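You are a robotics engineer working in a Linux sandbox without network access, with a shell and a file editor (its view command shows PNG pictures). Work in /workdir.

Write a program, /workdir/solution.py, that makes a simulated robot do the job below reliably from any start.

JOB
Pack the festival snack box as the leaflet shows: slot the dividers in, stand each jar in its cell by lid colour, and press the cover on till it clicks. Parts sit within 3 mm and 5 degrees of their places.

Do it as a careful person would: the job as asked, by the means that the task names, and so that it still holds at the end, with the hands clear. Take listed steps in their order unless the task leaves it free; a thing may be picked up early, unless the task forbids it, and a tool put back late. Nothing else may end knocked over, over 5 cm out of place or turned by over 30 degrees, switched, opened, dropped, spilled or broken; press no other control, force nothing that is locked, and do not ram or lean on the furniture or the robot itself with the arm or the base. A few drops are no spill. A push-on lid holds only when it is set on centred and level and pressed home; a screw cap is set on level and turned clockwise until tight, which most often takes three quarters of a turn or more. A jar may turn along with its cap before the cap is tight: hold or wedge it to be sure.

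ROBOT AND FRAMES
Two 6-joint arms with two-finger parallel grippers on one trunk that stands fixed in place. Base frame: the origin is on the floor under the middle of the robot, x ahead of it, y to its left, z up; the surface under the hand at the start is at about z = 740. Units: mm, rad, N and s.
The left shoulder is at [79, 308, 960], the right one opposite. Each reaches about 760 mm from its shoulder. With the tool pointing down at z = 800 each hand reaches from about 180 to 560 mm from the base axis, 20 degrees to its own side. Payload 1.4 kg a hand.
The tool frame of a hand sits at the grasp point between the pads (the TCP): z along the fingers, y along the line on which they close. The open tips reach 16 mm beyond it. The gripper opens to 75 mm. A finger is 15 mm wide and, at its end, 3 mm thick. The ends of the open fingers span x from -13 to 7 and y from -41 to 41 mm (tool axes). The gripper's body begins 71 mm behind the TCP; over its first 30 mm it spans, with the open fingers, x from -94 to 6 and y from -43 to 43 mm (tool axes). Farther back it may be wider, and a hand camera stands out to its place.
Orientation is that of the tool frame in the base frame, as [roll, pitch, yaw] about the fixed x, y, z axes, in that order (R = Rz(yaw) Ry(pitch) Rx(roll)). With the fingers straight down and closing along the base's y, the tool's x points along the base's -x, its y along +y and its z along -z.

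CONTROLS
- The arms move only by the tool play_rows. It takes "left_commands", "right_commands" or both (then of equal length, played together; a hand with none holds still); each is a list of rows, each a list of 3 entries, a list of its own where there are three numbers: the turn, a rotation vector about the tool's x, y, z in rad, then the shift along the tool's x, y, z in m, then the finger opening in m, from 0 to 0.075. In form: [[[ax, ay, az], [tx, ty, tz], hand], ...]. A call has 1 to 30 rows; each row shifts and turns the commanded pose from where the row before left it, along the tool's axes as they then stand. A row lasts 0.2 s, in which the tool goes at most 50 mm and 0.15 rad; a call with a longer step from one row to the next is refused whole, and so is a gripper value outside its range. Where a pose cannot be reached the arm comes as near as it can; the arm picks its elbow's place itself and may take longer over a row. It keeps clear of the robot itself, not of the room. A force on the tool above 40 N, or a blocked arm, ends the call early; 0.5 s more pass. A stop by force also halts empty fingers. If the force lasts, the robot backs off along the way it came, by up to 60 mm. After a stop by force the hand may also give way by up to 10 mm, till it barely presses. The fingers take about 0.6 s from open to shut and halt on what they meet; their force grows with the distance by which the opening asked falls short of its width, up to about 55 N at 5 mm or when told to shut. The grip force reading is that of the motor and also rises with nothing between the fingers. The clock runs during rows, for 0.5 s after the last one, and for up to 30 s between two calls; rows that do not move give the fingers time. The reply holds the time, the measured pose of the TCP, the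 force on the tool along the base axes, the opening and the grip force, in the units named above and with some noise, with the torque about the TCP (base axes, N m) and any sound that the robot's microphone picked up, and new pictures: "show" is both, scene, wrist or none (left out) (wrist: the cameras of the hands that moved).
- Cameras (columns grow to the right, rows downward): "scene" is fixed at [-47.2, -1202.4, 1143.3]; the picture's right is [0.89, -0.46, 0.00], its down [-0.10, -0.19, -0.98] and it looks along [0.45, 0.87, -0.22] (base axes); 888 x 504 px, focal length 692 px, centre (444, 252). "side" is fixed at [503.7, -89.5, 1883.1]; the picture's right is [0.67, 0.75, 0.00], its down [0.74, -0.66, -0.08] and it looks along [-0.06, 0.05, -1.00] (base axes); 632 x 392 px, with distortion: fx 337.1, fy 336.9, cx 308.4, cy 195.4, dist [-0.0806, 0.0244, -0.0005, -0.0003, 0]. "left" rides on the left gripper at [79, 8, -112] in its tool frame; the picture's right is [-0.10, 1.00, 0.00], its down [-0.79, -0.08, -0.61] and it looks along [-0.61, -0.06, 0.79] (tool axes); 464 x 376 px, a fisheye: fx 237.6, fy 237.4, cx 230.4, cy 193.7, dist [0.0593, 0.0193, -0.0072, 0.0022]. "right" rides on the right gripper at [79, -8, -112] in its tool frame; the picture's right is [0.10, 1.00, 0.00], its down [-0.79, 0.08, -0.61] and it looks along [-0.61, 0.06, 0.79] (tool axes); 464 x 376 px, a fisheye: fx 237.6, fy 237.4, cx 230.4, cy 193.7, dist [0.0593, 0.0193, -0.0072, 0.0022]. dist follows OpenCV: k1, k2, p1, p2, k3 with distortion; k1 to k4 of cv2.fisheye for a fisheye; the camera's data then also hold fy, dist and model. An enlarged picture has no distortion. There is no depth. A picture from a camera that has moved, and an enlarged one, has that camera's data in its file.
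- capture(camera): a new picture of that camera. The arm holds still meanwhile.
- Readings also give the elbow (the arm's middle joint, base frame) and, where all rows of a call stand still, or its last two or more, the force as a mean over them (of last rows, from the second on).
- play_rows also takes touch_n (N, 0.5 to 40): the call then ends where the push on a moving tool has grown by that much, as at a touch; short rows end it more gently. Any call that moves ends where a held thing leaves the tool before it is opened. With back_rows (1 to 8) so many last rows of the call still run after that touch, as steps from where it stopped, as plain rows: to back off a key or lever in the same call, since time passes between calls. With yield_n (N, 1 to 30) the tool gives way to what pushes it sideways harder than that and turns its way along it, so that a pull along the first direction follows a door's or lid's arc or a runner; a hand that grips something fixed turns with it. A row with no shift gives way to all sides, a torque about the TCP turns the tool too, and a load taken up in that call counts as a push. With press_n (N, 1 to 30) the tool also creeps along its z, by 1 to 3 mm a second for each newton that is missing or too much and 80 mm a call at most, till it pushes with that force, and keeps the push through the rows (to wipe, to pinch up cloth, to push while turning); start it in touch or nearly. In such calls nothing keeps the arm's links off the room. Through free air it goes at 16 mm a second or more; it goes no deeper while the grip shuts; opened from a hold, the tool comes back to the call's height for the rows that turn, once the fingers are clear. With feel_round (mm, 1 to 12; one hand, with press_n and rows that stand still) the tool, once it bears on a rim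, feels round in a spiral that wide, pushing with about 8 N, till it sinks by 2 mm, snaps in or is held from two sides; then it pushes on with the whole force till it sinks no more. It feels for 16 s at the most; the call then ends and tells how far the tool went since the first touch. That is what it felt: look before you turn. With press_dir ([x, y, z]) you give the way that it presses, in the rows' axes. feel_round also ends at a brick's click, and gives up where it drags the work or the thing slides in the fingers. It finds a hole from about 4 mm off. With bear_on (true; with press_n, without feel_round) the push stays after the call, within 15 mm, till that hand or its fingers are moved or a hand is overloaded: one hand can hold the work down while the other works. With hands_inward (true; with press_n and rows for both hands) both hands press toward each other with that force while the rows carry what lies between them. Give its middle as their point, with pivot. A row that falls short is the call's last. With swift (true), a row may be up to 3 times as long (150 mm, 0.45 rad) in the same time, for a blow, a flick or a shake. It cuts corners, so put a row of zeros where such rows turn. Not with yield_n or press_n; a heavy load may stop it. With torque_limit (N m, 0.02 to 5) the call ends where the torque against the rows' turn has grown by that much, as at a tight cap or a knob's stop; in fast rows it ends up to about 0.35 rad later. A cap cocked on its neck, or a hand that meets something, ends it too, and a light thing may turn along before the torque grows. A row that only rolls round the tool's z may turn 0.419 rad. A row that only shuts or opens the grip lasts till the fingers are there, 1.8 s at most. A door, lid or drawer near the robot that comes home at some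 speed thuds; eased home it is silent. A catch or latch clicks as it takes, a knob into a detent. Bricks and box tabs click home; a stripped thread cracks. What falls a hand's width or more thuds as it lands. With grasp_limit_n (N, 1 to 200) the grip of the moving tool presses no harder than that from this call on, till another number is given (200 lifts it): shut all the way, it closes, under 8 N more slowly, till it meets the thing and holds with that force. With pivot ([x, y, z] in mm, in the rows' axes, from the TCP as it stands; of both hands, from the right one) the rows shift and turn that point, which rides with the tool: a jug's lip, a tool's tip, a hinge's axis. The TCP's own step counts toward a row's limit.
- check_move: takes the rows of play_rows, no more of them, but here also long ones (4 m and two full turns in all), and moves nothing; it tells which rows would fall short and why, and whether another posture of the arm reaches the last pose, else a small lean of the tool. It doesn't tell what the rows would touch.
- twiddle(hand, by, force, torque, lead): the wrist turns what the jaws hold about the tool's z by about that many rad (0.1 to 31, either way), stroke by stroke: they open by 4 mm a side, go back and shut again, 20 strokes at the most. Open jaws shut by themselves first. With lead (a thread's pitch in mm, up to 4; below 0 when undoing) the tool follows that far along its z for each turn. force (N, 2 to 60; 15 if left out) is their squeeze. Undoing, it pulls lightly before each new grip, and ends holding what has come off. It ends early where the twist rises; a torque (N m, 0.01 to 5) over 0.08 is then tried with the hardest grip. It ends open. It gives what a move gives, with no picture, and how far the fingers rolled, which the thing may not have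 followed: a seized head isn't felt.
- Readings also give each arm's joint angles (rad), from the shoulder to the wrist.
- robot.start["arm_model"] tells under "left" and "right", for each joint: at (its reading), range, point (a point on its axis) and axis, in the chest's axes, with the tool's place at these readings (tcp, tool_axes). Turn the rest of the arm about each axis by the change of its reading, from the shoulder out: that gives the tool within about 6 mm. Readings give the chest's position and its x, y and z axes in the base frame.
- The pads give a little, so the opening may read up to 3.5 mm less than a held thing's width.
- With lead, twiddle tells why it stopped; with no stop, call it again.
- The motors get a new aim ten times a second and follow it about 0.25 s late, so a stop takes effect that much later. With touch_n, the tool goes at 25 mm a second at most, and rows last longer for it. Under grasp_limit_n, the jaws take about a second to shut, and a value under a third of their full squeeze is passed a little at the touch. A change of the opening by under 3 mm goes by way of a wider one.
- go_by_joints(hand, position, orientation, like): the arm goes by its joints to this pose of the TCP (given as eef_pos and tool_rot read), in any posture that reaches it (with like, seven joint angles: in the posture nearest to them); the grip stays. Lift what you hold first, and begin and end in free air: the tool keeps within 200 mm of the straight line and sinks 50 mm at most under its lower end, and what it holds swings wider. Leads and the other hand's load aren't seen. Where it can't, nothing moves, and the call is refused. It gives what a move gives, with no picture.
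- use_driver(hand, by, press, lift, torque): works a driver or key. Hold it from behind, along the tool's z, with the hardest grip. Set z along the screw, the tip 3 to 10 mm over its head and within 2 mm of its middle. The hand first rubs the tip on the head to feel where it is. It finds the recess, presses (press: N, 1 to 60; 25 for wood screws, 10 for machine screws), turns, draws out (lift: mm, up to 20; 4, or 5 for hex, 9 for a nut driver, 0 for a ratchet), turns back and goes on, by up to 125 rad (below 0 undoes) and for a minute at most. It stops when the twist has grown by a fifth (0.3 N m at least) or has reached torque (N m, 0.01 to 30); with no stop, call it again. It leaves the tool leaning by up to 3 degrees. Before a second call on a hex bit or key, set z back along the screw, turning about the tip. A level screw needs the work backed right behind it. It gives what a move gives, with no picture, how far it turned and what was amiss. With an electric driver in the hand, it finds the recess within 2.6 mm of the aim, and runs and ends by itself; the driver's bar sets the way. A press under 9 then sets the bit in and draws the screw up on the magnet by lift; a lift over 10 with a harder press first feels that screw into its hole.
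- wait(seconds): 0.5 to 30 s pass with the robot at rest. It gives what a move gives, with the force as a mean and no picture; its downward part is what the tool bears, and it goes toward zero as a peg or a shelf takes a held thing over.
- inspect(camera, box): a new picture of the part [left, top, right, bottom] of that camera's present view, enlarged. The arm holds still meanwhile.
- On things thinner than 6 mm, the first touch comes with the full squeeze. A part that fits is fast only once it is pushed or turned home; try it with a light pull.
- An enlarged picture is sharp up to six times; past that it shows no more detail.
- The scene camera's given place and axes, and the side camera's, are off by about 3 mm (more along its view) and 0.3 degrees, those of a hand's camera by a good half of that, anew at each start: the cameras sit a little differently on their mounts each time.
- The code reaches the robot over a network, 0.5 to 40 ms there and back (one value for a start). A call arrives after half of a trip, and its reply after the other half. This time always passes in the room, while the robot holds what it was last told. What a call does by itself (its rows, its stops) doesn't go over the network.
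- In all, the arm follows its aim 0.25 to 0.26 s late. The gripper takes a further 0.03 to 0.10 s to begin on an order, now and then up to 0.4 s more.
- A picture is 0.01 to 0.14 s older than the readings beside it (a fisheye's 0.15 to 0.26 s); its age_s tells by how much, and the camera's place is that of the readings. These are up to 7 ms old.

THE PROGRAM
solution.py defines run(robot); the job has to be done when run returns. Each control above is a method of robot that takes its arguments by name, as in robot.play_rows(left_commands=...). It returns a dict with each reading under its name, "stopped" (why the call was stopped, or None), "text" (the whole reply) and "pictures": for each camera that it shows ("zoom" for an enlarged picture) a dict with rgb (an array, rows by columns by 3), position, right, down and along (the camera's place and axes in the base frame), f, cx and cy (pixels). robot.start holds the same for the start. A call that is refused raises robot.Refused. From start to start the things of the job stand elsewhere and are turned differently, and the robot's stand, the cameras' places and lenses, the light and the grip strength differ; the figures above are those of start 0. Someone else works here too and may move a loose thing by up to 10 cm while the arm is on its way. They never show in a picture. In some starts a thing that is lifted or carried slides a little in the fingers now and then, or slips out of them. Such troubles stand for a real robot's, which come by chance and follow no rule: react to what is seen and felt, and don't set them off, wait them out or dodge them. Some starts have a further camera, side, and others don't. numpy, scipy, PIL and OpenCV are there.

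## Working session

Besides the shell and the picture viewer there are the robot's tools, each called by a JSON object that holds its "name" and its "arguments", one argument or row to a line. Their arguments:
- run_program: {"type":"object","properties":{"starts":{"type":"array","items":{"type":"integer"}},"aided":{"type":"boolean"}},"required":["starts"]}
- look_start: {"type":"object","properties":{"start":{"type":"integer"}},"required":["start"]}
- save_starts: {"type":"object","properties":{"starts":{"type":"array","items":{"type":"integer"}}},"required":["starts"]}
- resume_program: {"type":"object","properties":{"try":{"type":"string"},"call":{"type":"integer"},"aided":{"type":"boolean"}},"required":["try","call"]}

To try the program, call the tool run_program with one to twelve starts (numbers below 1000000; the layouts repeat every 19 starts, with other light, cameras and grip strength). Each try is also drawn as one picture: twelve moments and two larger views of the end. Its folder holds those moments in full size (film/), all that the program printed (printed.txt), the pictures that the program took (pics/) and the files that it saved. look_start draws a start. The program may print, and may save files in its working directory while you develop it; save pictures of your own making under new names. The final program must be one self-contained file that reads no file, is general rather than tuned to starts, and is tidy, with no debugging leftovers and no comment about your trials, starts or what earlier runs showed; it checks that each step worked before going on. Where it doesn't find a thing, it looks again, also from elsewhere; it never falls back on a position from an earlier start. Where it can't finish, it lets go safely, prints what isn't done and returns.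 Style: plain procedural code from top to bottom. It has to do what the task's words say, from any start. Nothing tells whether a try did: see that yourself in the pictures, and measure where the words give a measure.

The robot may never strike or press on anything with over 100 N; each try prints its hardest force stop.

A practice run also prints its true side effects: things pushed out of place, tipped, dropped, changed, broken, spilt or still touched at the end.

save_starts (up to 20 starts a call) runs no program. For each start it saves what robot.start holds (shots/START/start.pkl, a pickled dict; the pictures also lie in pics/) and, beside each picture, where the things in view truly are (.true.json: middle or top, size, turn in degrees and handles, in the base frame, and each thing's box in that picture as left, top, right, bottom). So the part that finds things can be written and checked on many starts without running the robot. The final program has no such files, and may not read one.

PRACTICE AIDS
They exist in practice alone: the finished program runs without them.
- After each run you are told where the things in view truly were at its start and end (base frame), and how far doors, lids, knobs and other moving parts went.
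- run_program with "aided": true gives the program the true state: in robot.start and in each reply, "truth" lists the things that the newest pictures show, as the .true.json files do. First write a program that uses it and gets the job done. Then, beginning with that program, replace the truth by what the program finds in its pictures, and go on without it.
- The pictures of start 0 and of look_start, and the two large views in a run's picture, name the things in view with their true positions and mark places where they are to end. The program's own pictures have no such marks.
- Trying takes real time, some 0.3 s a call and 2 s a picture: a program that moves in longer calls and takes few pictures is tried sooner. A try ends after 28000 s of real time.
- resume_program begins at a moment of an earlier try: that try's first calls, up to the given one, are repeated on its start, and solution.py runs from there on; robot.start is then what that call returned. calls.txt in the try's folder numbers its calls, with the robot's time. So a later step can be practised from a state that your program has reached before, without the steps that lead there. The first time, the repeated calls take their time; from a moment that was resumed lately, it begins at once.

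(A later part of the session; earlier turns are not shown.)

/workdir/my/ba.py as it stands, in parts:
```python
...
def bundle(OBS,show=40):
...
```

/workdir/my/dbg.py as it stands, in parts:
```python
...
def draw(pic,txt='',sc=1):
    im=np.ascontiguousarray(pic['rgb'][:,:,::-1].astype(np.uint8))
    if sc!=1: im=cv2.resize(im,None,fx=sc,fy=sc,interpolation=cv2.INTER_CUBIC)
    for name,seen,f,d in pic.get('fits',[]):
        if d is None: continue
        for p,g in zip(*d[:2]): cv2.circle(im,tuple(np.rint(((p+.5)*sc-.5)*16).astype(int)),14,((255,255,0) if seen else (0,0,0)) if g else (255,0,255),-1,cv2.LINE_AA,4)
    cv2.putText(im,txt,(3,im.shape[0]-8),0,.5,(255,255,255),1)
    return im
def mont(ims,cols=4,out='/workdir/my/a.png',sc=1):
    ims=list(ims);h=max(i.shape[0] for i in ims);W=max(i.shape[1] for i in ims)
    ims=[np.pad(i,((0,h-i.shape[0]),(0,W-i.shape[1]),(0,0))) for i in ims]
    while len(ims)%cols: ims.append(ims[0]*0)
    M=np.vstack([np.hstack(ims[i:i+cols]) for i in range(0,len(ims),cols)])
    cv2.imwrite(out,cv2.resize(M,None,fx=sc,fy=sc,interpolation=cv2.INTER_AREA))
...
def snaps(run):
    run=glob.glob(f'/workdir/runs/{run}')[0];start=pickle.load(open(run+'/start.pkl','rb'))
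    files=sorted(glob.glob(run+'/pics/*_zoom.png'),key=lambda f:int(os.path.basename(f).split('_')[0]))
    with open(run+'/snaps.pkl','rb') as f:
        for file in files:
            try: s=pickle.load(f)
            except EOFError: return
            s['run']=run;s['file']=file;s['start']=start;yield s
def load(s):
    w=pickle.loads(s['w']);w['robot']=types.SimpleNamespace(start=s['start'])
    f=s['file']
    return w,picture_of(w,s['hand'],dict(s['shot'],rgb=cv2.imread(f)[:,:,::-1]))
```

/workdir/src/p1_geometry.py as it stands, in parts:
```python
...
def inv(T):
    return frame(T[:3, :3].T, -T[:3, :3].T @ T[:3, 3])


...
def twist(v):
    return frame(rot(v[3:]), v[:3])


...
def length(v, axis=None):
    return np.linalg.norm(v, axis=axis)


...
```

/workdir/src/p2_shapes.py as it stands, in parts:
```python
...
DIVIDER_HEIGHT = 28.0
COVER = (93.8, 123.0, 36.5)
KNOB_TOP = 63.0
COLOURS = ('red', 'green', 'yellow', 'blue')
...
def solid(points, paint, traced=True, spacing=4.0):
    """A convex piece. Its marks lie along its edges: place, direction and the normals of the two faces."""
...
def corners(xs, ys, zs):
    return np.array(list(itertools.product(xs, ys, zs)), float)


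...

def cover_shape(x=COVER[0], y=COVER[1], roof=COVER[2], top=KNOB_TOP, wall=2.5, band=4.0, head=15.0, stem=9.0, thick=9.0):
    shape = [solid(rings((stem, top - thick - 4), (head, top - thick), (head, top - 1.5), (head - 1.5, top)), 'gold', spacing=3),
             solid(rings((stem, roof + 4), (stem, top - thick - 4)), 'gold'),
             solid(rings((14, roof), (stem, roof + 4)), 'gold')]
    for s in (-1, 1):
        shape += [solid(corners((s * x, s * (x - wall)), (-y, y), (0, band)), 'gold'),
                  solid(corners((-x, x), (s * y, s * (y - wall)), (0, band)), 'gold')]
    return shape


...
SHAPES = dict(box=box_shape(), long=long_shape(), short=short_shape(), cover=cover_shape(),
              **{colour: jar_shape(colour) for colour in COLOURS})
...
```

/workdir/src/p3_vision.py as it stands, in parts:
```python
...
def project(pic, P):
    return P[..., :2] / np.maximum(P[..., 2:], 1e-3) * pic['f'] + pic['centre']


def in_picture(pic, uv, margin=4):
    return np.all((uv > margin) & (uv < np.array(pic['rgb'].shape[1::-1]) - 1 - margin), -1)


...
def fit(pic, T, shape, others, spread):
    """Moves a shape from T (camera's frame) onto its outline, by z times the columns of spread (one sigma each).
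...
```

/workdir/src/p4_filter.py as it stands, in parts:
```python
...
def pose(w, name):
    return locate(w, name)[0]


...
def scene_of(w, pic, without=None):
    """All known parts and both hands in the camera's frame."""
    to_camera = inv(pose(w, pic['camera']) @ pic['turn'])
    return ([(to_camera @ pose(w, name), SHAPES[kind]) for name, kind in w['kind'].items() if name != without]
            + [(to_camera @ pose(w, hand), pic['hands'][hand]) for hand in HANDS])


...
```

View /workdir/my/b.png

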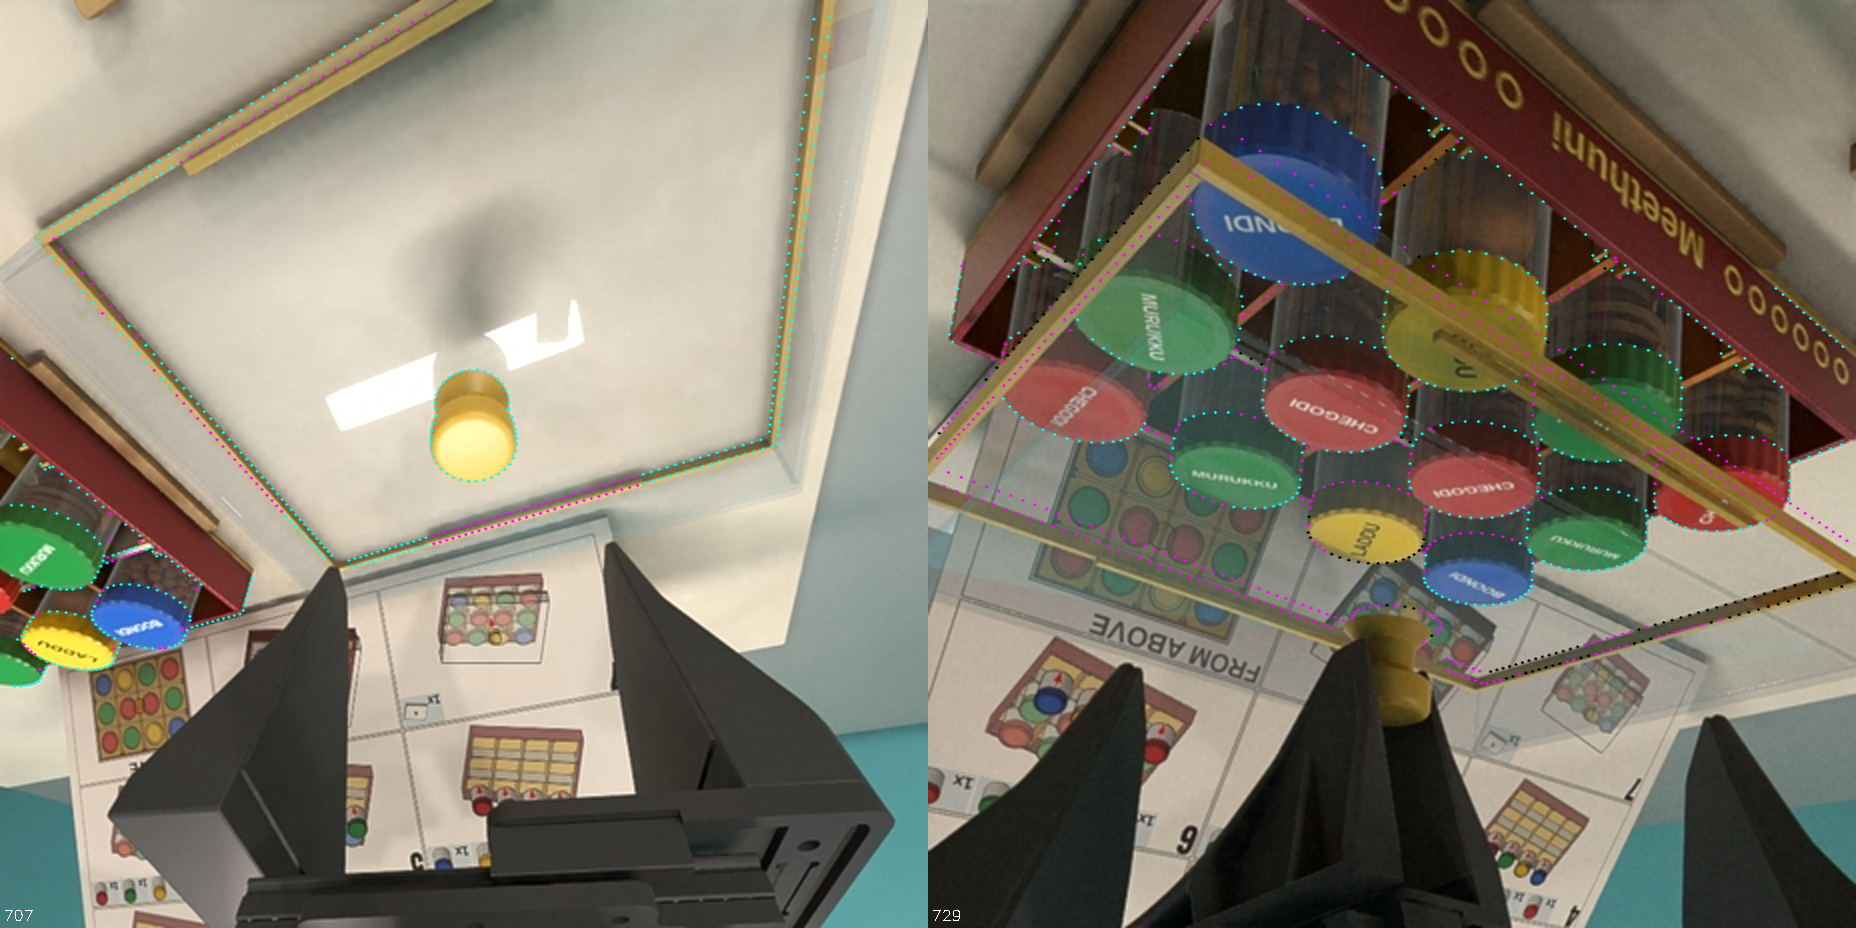

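View /workdir/my/a.png

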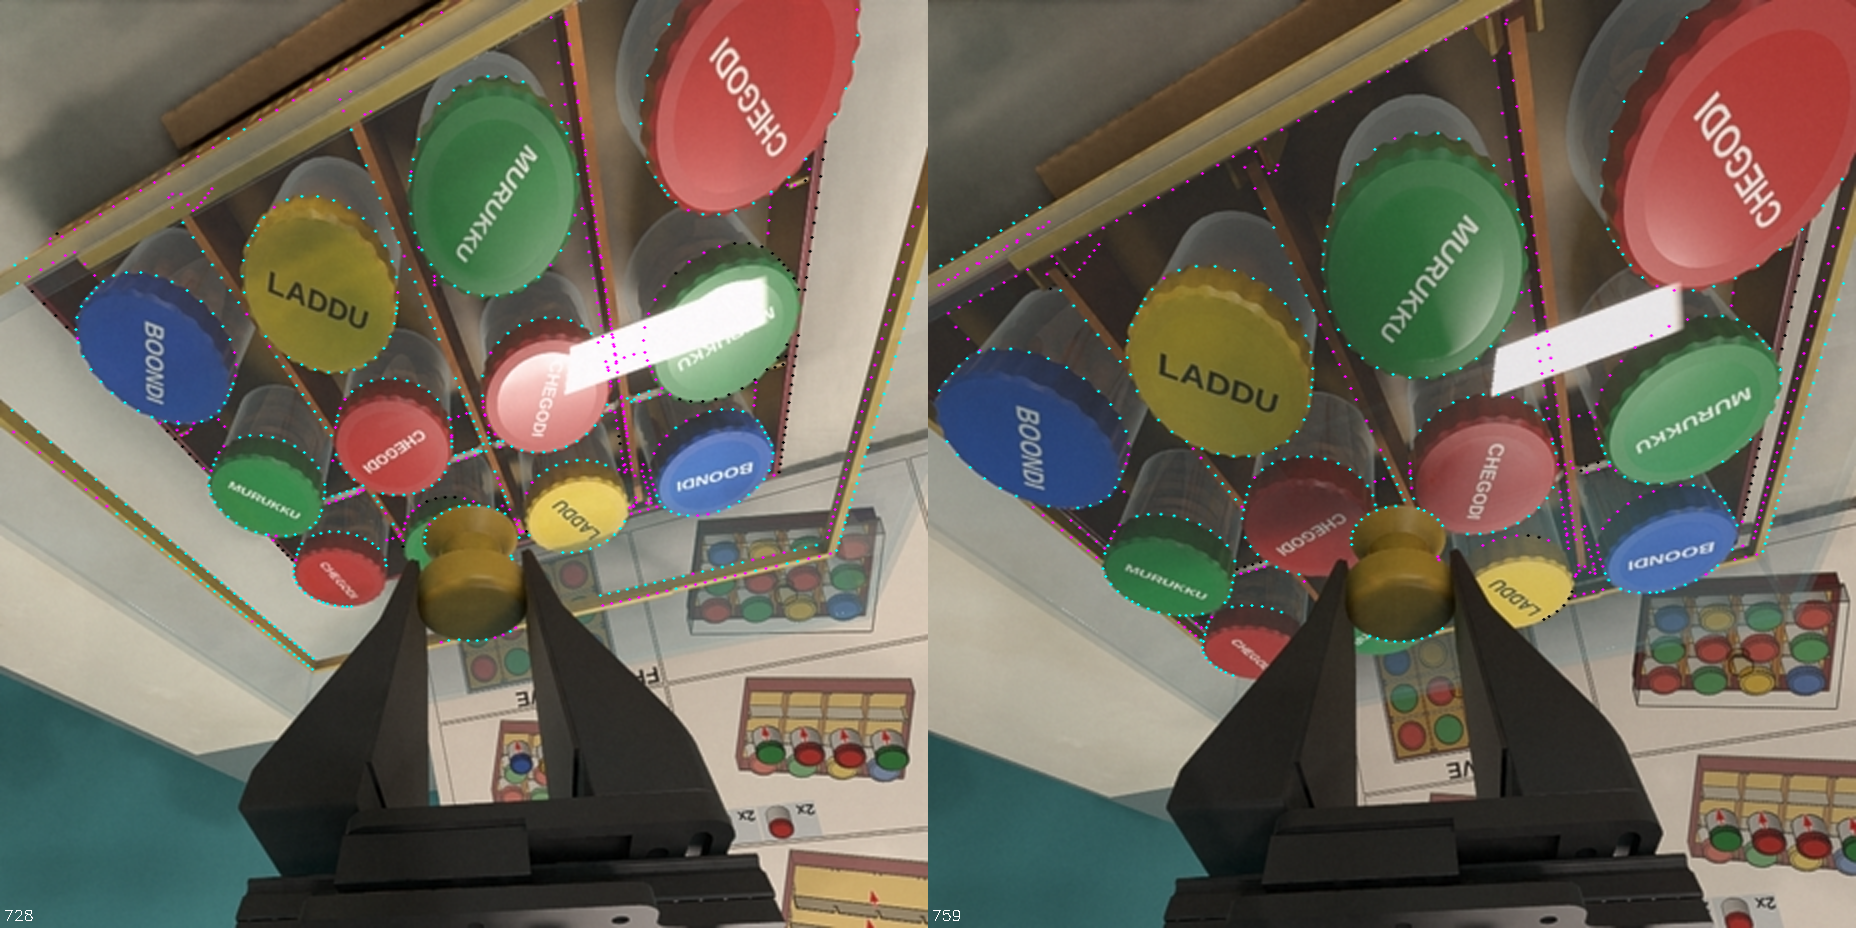

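```bash
cd /workdir && python3 - <<'E'
s=open('src/p2_shapes.py').read()
s=s.replace("""                  solid(corners((-x, x), (s * y, s * (y - wall)), (0, band)), 'gold')]
    return shape""","""                  solid(corners((-x, x), (s * y, s * (y - wall)), (0, band)), 'gold'),
                  solid(corners((s * (x - wall), s * ledge[0]), (-ledge[1], ledge[1]), ledge[2:]), 'gold')]
    return shape""").replace("stem=9.0, thick=9.0):","stem=9.0, thick=9.0,\n                ledge=(87.5, 70, 8, 10)):")
open('src/p2_shapes.py','w').write(s)
E
cat > my/c1.py <<'E'
exec(open('/workdir/my/dbg.py').read());exec(open('/workdir/my/ba.py').read())
SHAPES['cover']=cover_shape(**eval(sys.argv[1]))
OBS=[];ims=[]
for run in ('011_start3','011_start12'):
    for s in snaps(run):
        w=pickle.loads(s['w'])
        if 'cover 1' not in w['kind']: continue
        c=pose(w,s['hand']+' camera');T=pose(w,'cover 1')
        if length((c-T)[:3,3])>400 or (abs(T[2,3]-785)<12): continue
        w,pic=load(s);C=c@pic['turn'];A=inv(C)@T
        if not in_picture(pic,project(pic,A[:3,3])): continue
        for sc in (1,.3):
            sp=np.diag([2,2,2,.01,.01,.01])*sc
            f=fit(pic,A,SHAPES['cover'],scene_of(w,pic,'cover 1'),sp);A=A@twist(sp@f['z'])
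        if f['share']<.45 or f['marks']<150: continue
        print(s['n'],round(f['share'],2),f['marks'],end=' | ')
        pic['fits']=[('c',True,f,pic['dbg'])];ims.append(draw(pic,str(s['n']),2))
        OBS.append((run,s['n'],'cover 1','cover',C,C@A,None,pic['f'],pic['centre'],pic['dbg']))
print();bundle(OBS,8);mont([ims[i] for i in eval(sys.argv[2])],2)
E
python3 my/c1.py "{}" "[0,1]"
```

```text
105 0.64 198 | 118 0.72 221 | 255 0.83 252 | 260 0.75 291 | 262 0.73 188 | 268 0.7 185 | 274 0.77 168 | 280 0.79 165 | 285 0.74 174 | 287 0.77 173 | 290 0.75 302 | 306 0.81 208 | 308 0.65 248 | 311 0.75 236 | 313 0.72 239 | 321 0.87 155 | 323 0.89 150 | 329 0.81 158 | 333 0.84 156 | 335 0.86 154 | 338 0.67 249 | 418 0.86 275 | 421 0.88 288 | 423 0.86 241 | 429 0.81 216 | 431 0.89 241 | 434 0.83 354 | 450 0.78 256 | 454 0.83 265 | 456 0.76 207 | 460 0.75 182 | 462 0.77 202 | 464 0.75 204 | 467 0.79 272 | 546 0.5 241 | 548 0.5 247 | 551 0.52 244 | 553 0.46 241 | 558 0.6 325 | 707 0.75 403 | 709 0.61 363 | 712 0.64 297 | 714 0.63 276 | 721 0.59 226 | 722 0.47 448 | 725 0.68 227 | 726 0.52 465 | 728 0.59 240 | 729 0.56 461 | 171 0.67 211 | 174 0.6 248 | 182 0.64 284 | 212 0.62 284 | 215 0.73 182 | 218 0.62 179 | 220 0.69 198 | 222 0.81 239 | 267 0.77 232 | 269 0.71 253 | 271 0.74 211 | 277 0.78 216 | 283 0.76 207 | 289 0.76 204 | 295 0.73 208 | 302 0.73 204 | 305 0.68 254 | 784 0.77 215 | 787 0.78 209 | 789 0.66 247 | 795 0.76 241 | 801 0.75 248 | 807 0.74 235 | 813 0.78 240 | 820 0.8 248 | 823 0.78 304 | 941 0.76 402 | 948 0.68 370 | 955 0.71 311 | 957 0.75 294 | 964 0.67 266 | 965 0.48 453 | 968 0.61 266 | 969 0.57 459 | 975 0.76 238 | 976 0.56 457 | 980 0.69 265 | 981 0.57 455 | 987 0.75 235 | 988 0.56 464 | 
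median res 0.19272645175101627
box 
jar 
long 
short 
cover r13/63.0:-0.31±0.24; r14/36.5:-0.10±0.05; r15/54.0:-0.12±0.12; r15/61.5:-0.27±0.14; x87.5:+0.35±0.15; x91.3:-0.45±0.15; x93.8:+0.11±0.15; y70.0:-2.44±0.56; y120.5:-0.37±0.20; y123.0:+0.76±0.20; z0.0:-0.64±0.12; z4.0:-0.56±0.12; z8.0:-0.29±0.15; z10.0:-2.04±0.12; z36.5:-0.15±0.09; z54.0:-0.30±0.20; z61.5:+0.48±0.28; z63.0:+0.47±0.11
{}
```

```bash
cd /workdir && python3 my/c1.py "dict(x=93.8,y=123.3,wall=3,ledge=(87.8,68,7,8.5))" "[39,41,48,87]"
```

```text
105 0.69 199 | 118 0.74 222 | 255 0.83 218 | 260 0.83 292 | 262 0.77 190 | 268 0.76 189 | 274 0.8 171 | 280 0.86 166 | 285 0.8 176 | 287 0.85 174 | 290 0.78 302 | 306 0.88 211 | 308 0.69 248 | 311 0.82 237 | 313 0.78 240 | 321 0.9 157 | 323 0.88 152 | 329 0.85 159 | 333 0.85 159 | 335 0.88 156 | 338 0.71 249 | 418 0.88 277 | 421 0.91 286 | 423 0.87 241 | 429 0.87 215 | 431 0.87 239 | 434 0.81 350 | 450 0.8 257 | 454 0.85 262 | 456 0.77 208 | 460 0.76 181 | 462 0.78 202 | 464 0.78 206 | 467 0.82 272 | 546 0.48 240 | 548 0.5 248 | 558 0.63 326 | 707 0.81 401 | 709 0.8 365 | 712 0.8 298 | 714 0.81 278 | 721 0.83 223 | 722 0.55 444 | 725 0.86 228 | 726 0.64 454 | 728 0.73 252 | 729 0.64 453 | 171 0.76 195 | 174 0.62 214 | 182 0.7 254 | 212 0.67 282 | 215 0.8 187 | 218 0.86 155 | 220 0.86 175 | 222 0.81 244 | 267 0.8 234 | 269 0.77 251 | 271 0.76 208 | 277 0.85 214 | 283 0.8 205 | 289 0.75 203 | 295 0.81 205 | 302 0.79 203 | 305 0.82 239 | 784 0.67 215 | 787 0.74 211 | 789 0.64 233 | 795 0.69 227 | 801 0.65 222 | 807 0.65 226 | 813 0.78 221 | 820 0.69 226 | 823 0.76 303 | 941 0.8 400 | 948 0.85 371 | 955 0.82 313 | 957 0.83 292 | 964 0.91 266 | 965 0.67 448 | 968 0.78 272 | 969 0.62 445 | 975 0.86 234 | 976 0.7 457 | 980 0.78 265 | 981 0.66 456 | 987 0.87 234 | 988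 0.67 459 | 
median res 0.19134962634750424
box 
jar 
long 
short 
cover r13/63.0:-0.54±0.21; r14/36.5:-0.10±0.05; r15/54.0:-0.14±0.12; r15/61.5:-0.28±0.14; x87.8:-0.12±0.15; x90.8:-0.17±0.15; x93.8:+0.03±0.15; y68.0:-2.72±0.43; y120.3:-0.14±0.20; y123.3:+0.36±0.20; z0.0:-0.69±0.12; z4.0:-0.33±0.12; z7.0:+0.27±0.15; z8.5:-1.08±0.12; z36.5:-0.18±0.09; z54.0:-0.34±0.21; z61.5:+0.51±0.28; z63.0:+0.49±0.11
{}Traceback (most recent call last):
  File "/workdir/my/c1.py", line 19, in <module>
    print();bundle(OBS,8);mont([ims[i] for i in eval(sys.argv[2])],2)
                                ~~~^^^
IndexError: list index out of range
```

View /workdir/my/a.png

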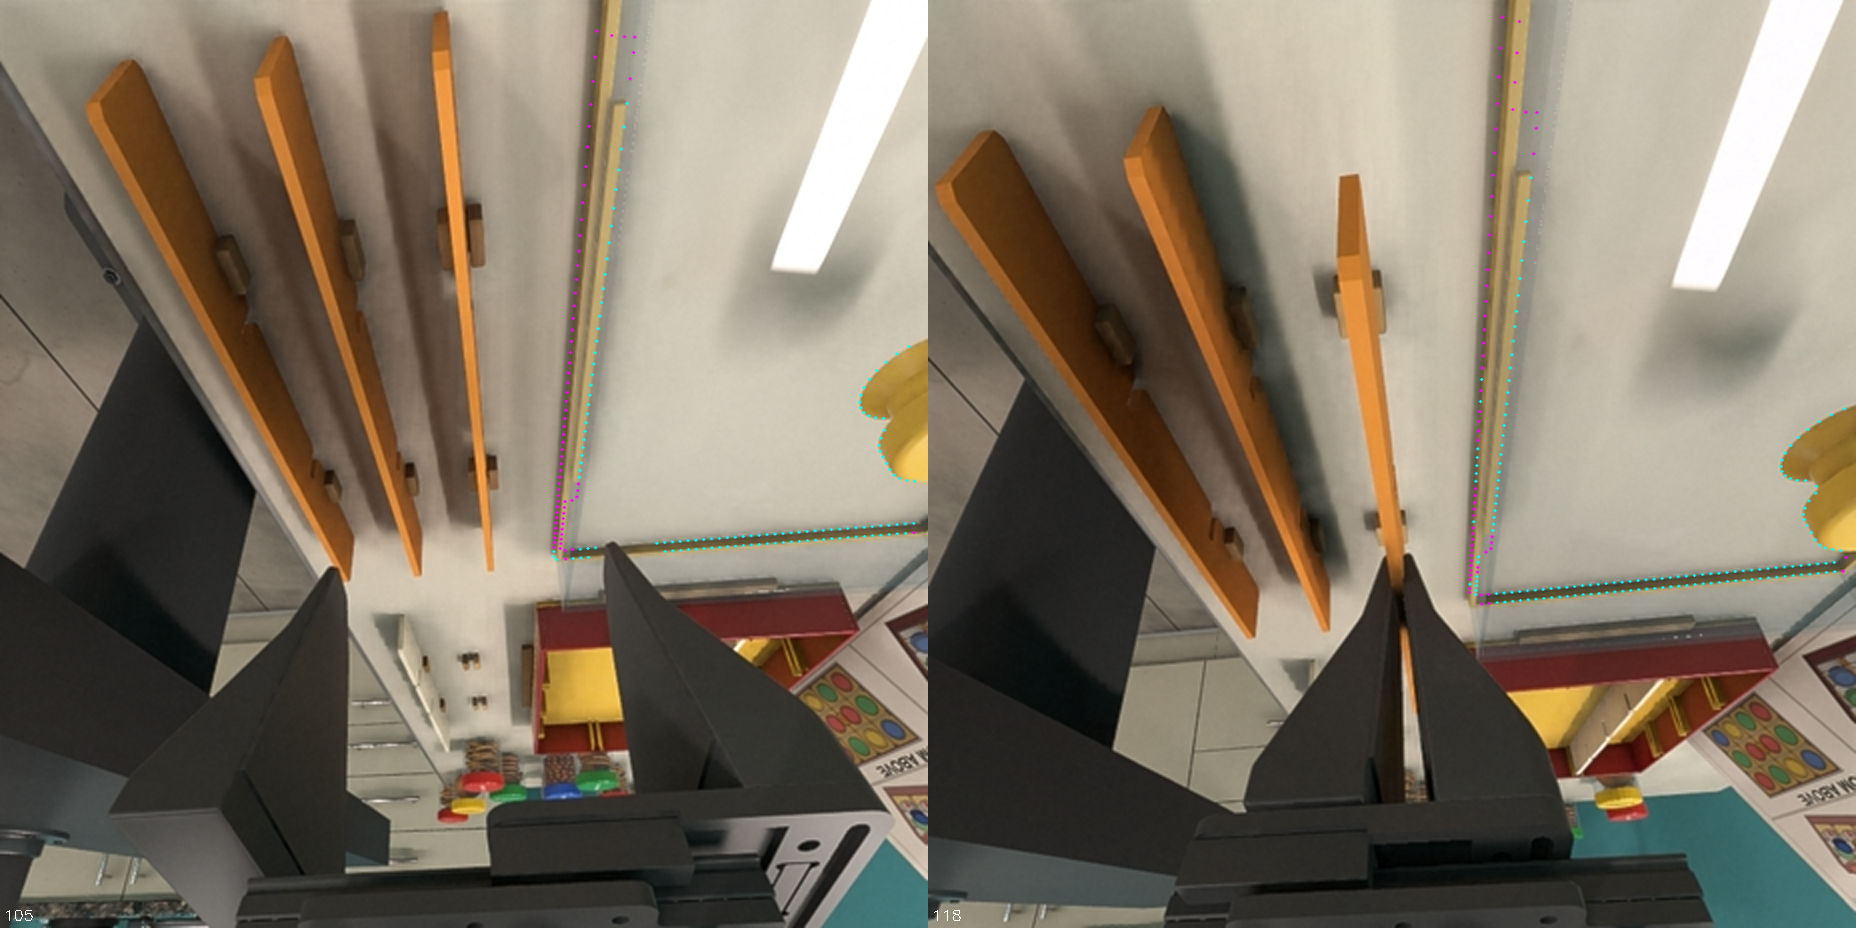

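```bash
cd /workdir && python3 my/c1.py "dict(x=93.8,y=123.3,wall=3.2,band=4.5,roof=37,top=64,thick=9.6,ledge=(87.6,55,6.5,8))" "[38,39,46,-1]" | tail -3
```

```text
short 
cover r13/64.0:-0.56±0.21; r14/37.0:-0.05±0.05; r15/54.4:-0.09±0.12; r15/62.5:-0.29±0.14; x87.6:+0.45±0.14; x90.6:+0.29±0.15; x93.8:+0.27±0.15; y55.0:+2.64±0.26; y120.1:+0.32±0.19; y123.3:+0.59±0.20; z0.0:-0.18±0.12; z4.5:-0.28±0.11; z6.5:+1.36±0.16; z8.0:+0.48±0.12; z37.0:-0.08±0.09; z54.4:-0.15±0.20; z62.5:+0.21±0.28; z64.0:+0.12±0.11
{}
```

View /workdir/my/a.png

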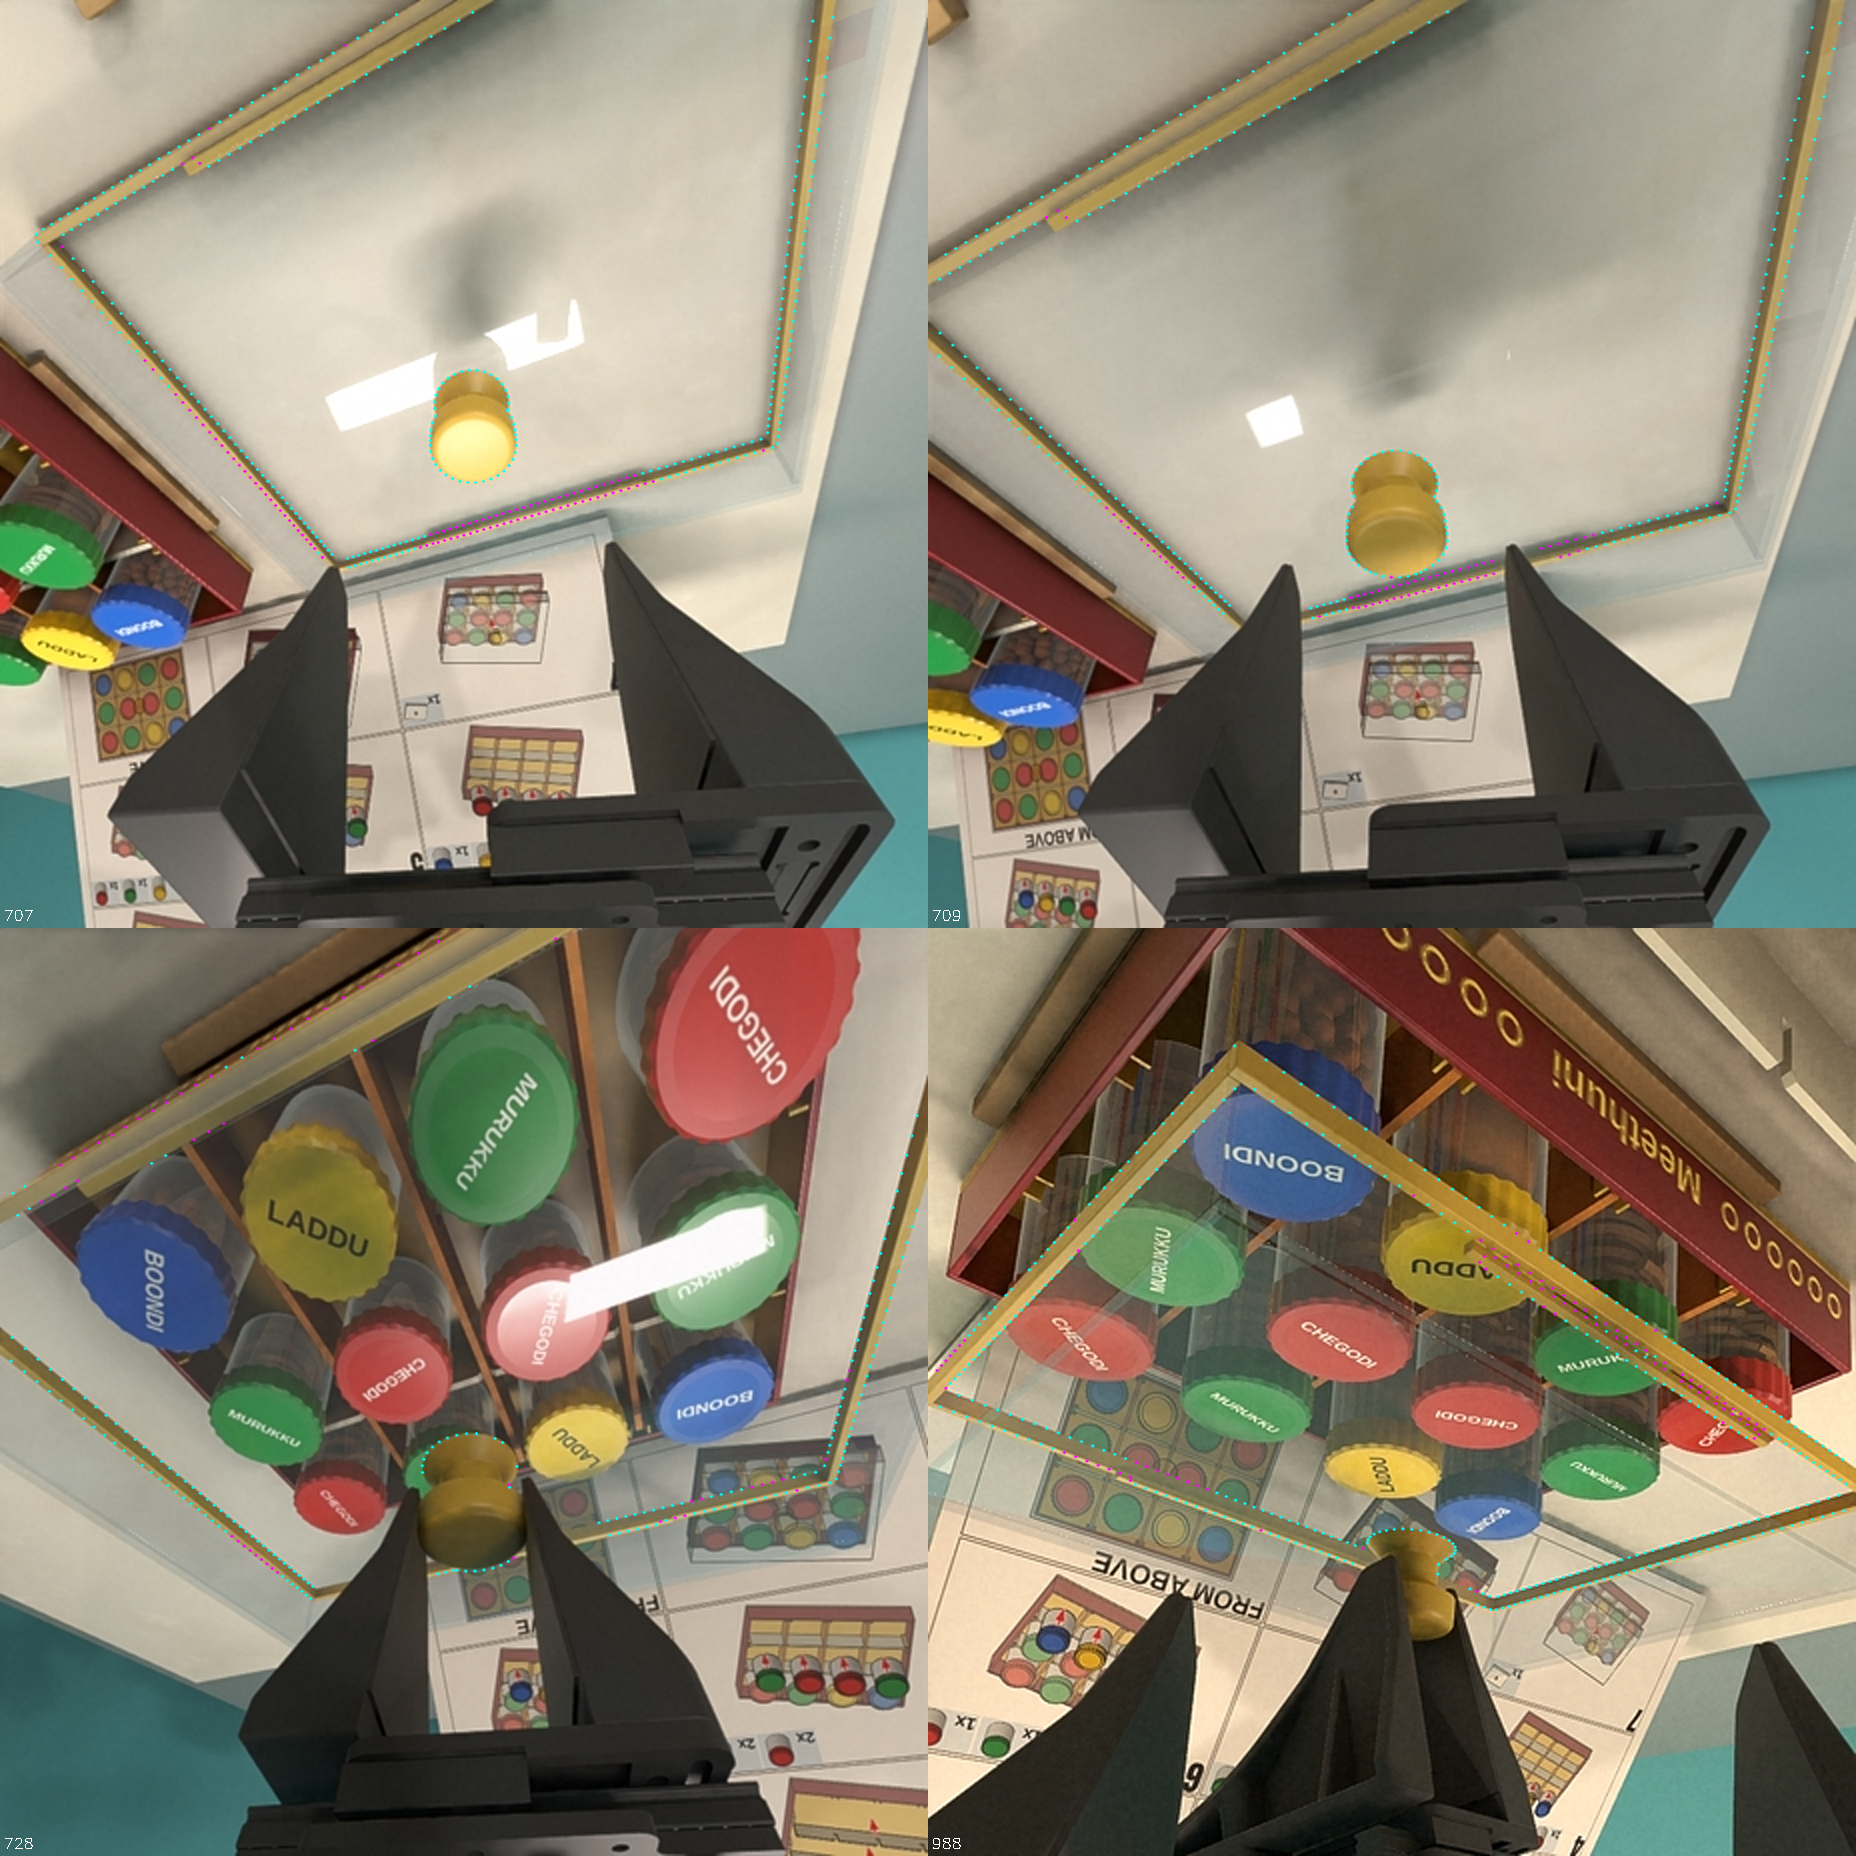

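```bash
cd /workdir && python3 - <<'E'
s=open('src/p2_shapes.py').read()
s=s.replace("COVER = (93.8, 123.0, 36.5)\nKNOB_TOP = 63.0","COVER = (93.8, 123.3, 37.0)\nLEDGE = 8.0                   # height of the ledges by which the cover rests on the box\nKNOB_TOP = 64.0")
s=s.replace("wall=2.5, band=4.0, head=15.0, stem=9.0, thick=9.0,\n                ledge=(87.5, 70, 8, 10)):","wall=3.2, band=4.4, head=14.9, stem=9.0, thick=9.6):")
s=s.replace("(s * (x - wall), s * ledge[0]), (-ledge[1], ledge[1]), ledge[2:])","(s * (x - wall), s * (x - 6)), (-58, 58), (LEDGE, LEDGE + 1))")
open('src/p2_shapes.py','w').write(s)
import pickle,numpy as np,glob
np.set_printoptions(precision=2,suppress=True,linewidth=200)
R=[]
for f in sorted(glob.glob('runs/012*/log.pkl')):
    L=pickle.load(open(f,'rb'));r=[]
    for i,(tag,h,q,c,t,n) in enumerate(L):
        if tag[:2] in('dz','fa'): r.append((tag,np.degrees(L[i+1][3]-L[i+1][2])[1:4]))
        if tag[:4]=='step': r.append((tag,np.degrees(L[i+1][3]-L[i+1][2])[int(tag[4])-1:int(tag[4])]))
    R.append(r)
for k in range(len(R[0])): print(R[0][k][0],*np.array([r[k][1] for r in R]).T)
E
```

```text
far [-1.26  1.23  0.79  1.06  0.57  1.01] [0.52 0.74 0.98 0.41 1.14 0.86] [-0.71 -0.93 -1.03 -0.54 -1.05 -1.02]
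dz-45 v30 [1.21 1.09 0.86 1.05 0.83 0.84] [0.67 0.72 0.9  0.78 1.12 0.98] [-0.75 -0.89 -1.17 -0.81 -1.   -0.86]
dz0 v30 [-1.26 -1.29 -1.6  -1.6  -1.42 -1.26] [-1.08 -1.28 -0.69 -0.8  -0.88 -1.23] [0.53 0.99 0.53 0.49 0.57 0.89]
dz-45 v12 [1.18 1.17 1.15 1.22 0.9  1.13] [0.76 0.53 0.6  0.25 0.5  0.68] [-0.76 -0.56 -0.8  -0.35 -0.72 -0.84]
dz0 v12 [-1.4  -1.38 -1.64 -1.26 -1.41 -1.25] [-1.09 -0.99 -0.87 -1.1  -1.04 -1.25] [0.72 0.48 0.54 0.67 0.61 0.88]
step1 1 [-0.14 -0.05  0.24  0.29  0.58  0.41]
step1 -1 [-0.62 -0.49 -0.29 -0.27  0.13 -0.1 ]
step2 1 [1.3  0.9  0.91 0.89 0.5  0.84]
step2 -1 [-0.77 -0.91 -0.82 -0.75 -1.2  -1.17]
step3 1 [0.67 0.83 0.56 0.49 1.   1.03]
step3 -1 [-1.08 -0.81 -0.92 -0.55 -0.28 -1.16]
step4 1 [0.58 0.83 0.97 0.41 0.81 0.76]
step4 -1 [-0.47 -1.05 -0.95 -1.34 -1.29 -0.99]
step5 1 [0.84 1.03 0.86 0.89 0.74 0.51]
step5 -1 [-0.82 -0.84 -0.83 -0.54 -0.63 -0.81]
step6 1 [0.75 0.75 0.74 0.75 0.87 1.2 ]
step6 -1 [-1.14 -0.76 -0.91 -0.87 -0.62 -0.75]
far [1.37 1.25 1.4  1.52 1.49 1.46] [-0.67 -0.88 -0.89 -1.15 -1.45 -0.9 ] [-1.03 -1.02 -1.13 -0.88 -0.79 -1.6 ]
dz-45 v30 [1.65 1.56 1.74 1.45 1.31 1.54] [0.79 0.3  0.15 0.74 0.98 1.01] [-0.97 -0.53 -0.52 -0.76 -0.92 -1.35]
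dz0 v30 [-2.08 -1.84 -1.62 -1.79 -1.82 -1.74] [-1.07 -1.62 -1.65 -1.42 -1.05 -1.42] [0.73 1.11 1.25 1.02 0.63 1.13]
dz-45 v12 [1.54 1.58 1.63 1.43 1.35 1.47] [0.95 0.65 0.43 0.81 1.07 1.06] [-0.93 -1.1  -0.68 -0.83 -1.13 -1.01]
dz0 v12 [-2.12 -2.23 -2.27 -2.1  -1.84 -2.32] [-1.23 -0.82 -0.78 -1.21 -1.59 -1.23] [0.73 0.77 0.65 0.89 0.94 0.91]
step1 1 [ 0.27 -0.23 -0.07 -0.19 -0.12 -0.09]
step1 -1 [ 0.19 -0.17 -0.16 -0.26 -0.19  0.05]
step2 1 [1.59 0.78 1.59 1.8  1.27 1.17]
step2 -1 [-2.19 -2.04 -1.71 -0.74 -1.36 -1.98]
step3 1 [ 1.48  1.35 -0.32  0.12  1.24  0.67]
step3 -1 [ 0.15 -0.72 -1.19 -2.2  -0.69 -0.77]
step4 1 [0.87 0.62 1.19 1.16 0.85 1.04]
step4 -1 [-1.07 -0.79 -1.13 -0.63 -0.6  -1.11]
step5 1 [0.64 1.03 0.67 0.69 0.72 0.7 ]
step5 -1 [-1.02 -0.57 -0.53 -0.63 -0.86 -0.92]
step6 1 [0.92 0.91 0.75 0.91 1.04 0.63]
step6 -1 [-1.15 -0.52 -0.52 -0.92 -0.85 -0.8 ]
```

```bash
cd /workdir && python3 - <<'E'
import pickle,numpy as np,glob
np.set_printoptions(precision=2,suppress=True,linewidth=200)
Ls=[pickle.load(open(f,'rb')) for f in sorted(glob.glob('runs/012*/log.pkl'))]
for i,l in enumerate(Ls[0]):
    if l[0][:2] in('dz','fa') or l[0][:5]=='step1':
        print(f'{l[0]:10s}',*[np.array([np.degrees(L[i+k][3]-L[i+k][2])[0] for L in Ls]) for k in (0,1,2)],np.array([np.degrees(L[i+1][2]-L[i-1][2])[0] for L in Ls]))
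E
```

```text
far        [-0.48  0.19  0.48 -0.57  0.5   0.5 ] [-0.39  0.15  0.47 -0.51  0.47  0.48] [-0.37  0.14  0.47 -0.51  0.47  0.45] [-17.45  29.35  43.93  -8.78  30.41  40.51]
dz-45 v30  [ 0.49 -0.41 -0.43  0.32 -0.32 -0.3 ] [ 0.49 -0.42 -0.41  0.33 -0.25 -0.31] [ 0.49 -0.41 -0.39  0.33 -0.24 -0.31] [ 0.4  -0.81 -0.41  0.37 -0.55 -0.52]
dz0 v30    [-0.24  0.42  0.41 -0.44  0.33  0.42] [-0.27  0.46  0.39 -0.43  0.28  0.39] [-0.27  0.46  0.38 -0.44  0.27  0.39] [-0.33  0.42  0.35 -0.41  0.74  0.53]
dz-45 v12  [ 0.47 -0.26 -0.32  0.31 -0.42 -0.46] [ 0.46 -0.24 -0.32  0.3  -0.42 -0.46] [ 0.43 -0.24 -0.31  0.3  -0.4  -0.45] [ 0.31 -0.45 -0.35  0.39 -0.65 -0.46]
dz0 v12    [-0.35  0.34  0.46 -0.41  0.43  0.42] [-0.32  0.33  0.43 -0.39  0.43  0.4 ] [-0.32  0.32  0.41 -0.38  0.42  0.37] [-0.39  0.58  0.37 -0.42  0.5   0.3 ]
step1 1    [-0.06 -0.04  0.28  0.37  0.6   0.51] [-0.14 -0.05  0.24  0.29  0.58  0.41] [-0.14 -0.05  0.24  0.29  0.58  0.4 ] [3.57 3.48 3.2  3.15 2.85 3.03]
step1 -1   [-0.68 -0.5  -0.33 -0.34  0.06 -0.19] [-0.62 -0.49 -0.29 -0.27  0.13 -0.1 ] [-0.62 -0.44 -0.29 -0.27  0.13 -0.1 ] [-2.81 -2.95 -3.15 -3.16 -3.57 -3.33]
far        [0.48 0.54 0.45 0.33 0.38 0.46] [0.46 0.53 0.44 0.32 0.38 0.45] [0.45 0.51 0.42 0.3  0.34 0.43] [14.96 14.27 15.46 15.77 16.04 15.61]
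dz-45 v30  [-0.43 -0.35 -0.49 -0.5  -0.43 -0.45] [-0.39 -0.36 -0.52 -0.44 -0.42 -0.44] [-0.38 -0.35 -0.51 -0.45 -0.41 -0.43] [-0.44 -0.34 -0.37 -0.6  -0.58 -0.43]
dz0 v30    [0.35 0.42 0.24 0.44 0.37 0.46] [0.34 0.41 0.24 0.4  0.32 0.46] [0.33 0.39 0.23 0.4  0.32 0.44] [0.48 0.34 0.33 0.41 0.54 0.3 ]
dz-45 v12  [-0.47 -0.32 -0.45 -0.36 -0.19 -0.21] [-0.45 -0.32 -0.44 -0.34 -0.18 -0.21] [-0.44 -0.32 -0.43 -0.32 -0.17 -0.2 ] [-0.46 -0.31 -0.35 -0.4  -0.75 -0.31]
dz0 v12    [0.38 0.29 0.33 0.43 0.5  0.47] [0.37 0.29 0.31 0.42 0.48 0.44] [0.37 0.29 0.31 0.4  0.47 0.43] [0.39 0.44 0.35 0.41 0.67 0.37]
step1 1    [ 0.38 -0.13  0.06 -0.07  0.02  0.05] [ 0.27 -0.23 -0.07 -0.19 -0.12 -0.09] [ 0.28 -0.22 -0.07 -0.19 -0.12 -0.09] [3.17 3.66 3.51 3.63 3.55 3.53]
step1 -1   [ 0.01 -0.38 -0.3  -0.49 -0.29 -0.1 ] [ 0.19 -0.17 -0.16 -0.26 -0.19  0.05] [ 0.19 -0.17 -0.16 -0.26 -0.19  0.05] [-3.63 -3.27 -3.27 -3.18 -3.24 -3.5 ]
```

```bash
cd /workdir && cat > my/t.py <<'E'
exec(open('/workdir/my/dbg.py').read())
ims=[]
for run in ('011_start3','011_start12'):
    for s in snaps(run):
        if s['n'] in (3,5,8,16): ims.append(draw(load(s)[1],str(s['n'])))
        if s['n']>20: break
mont(ims,4)
E
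python3 my/t.py
```

```text
(no output)
```

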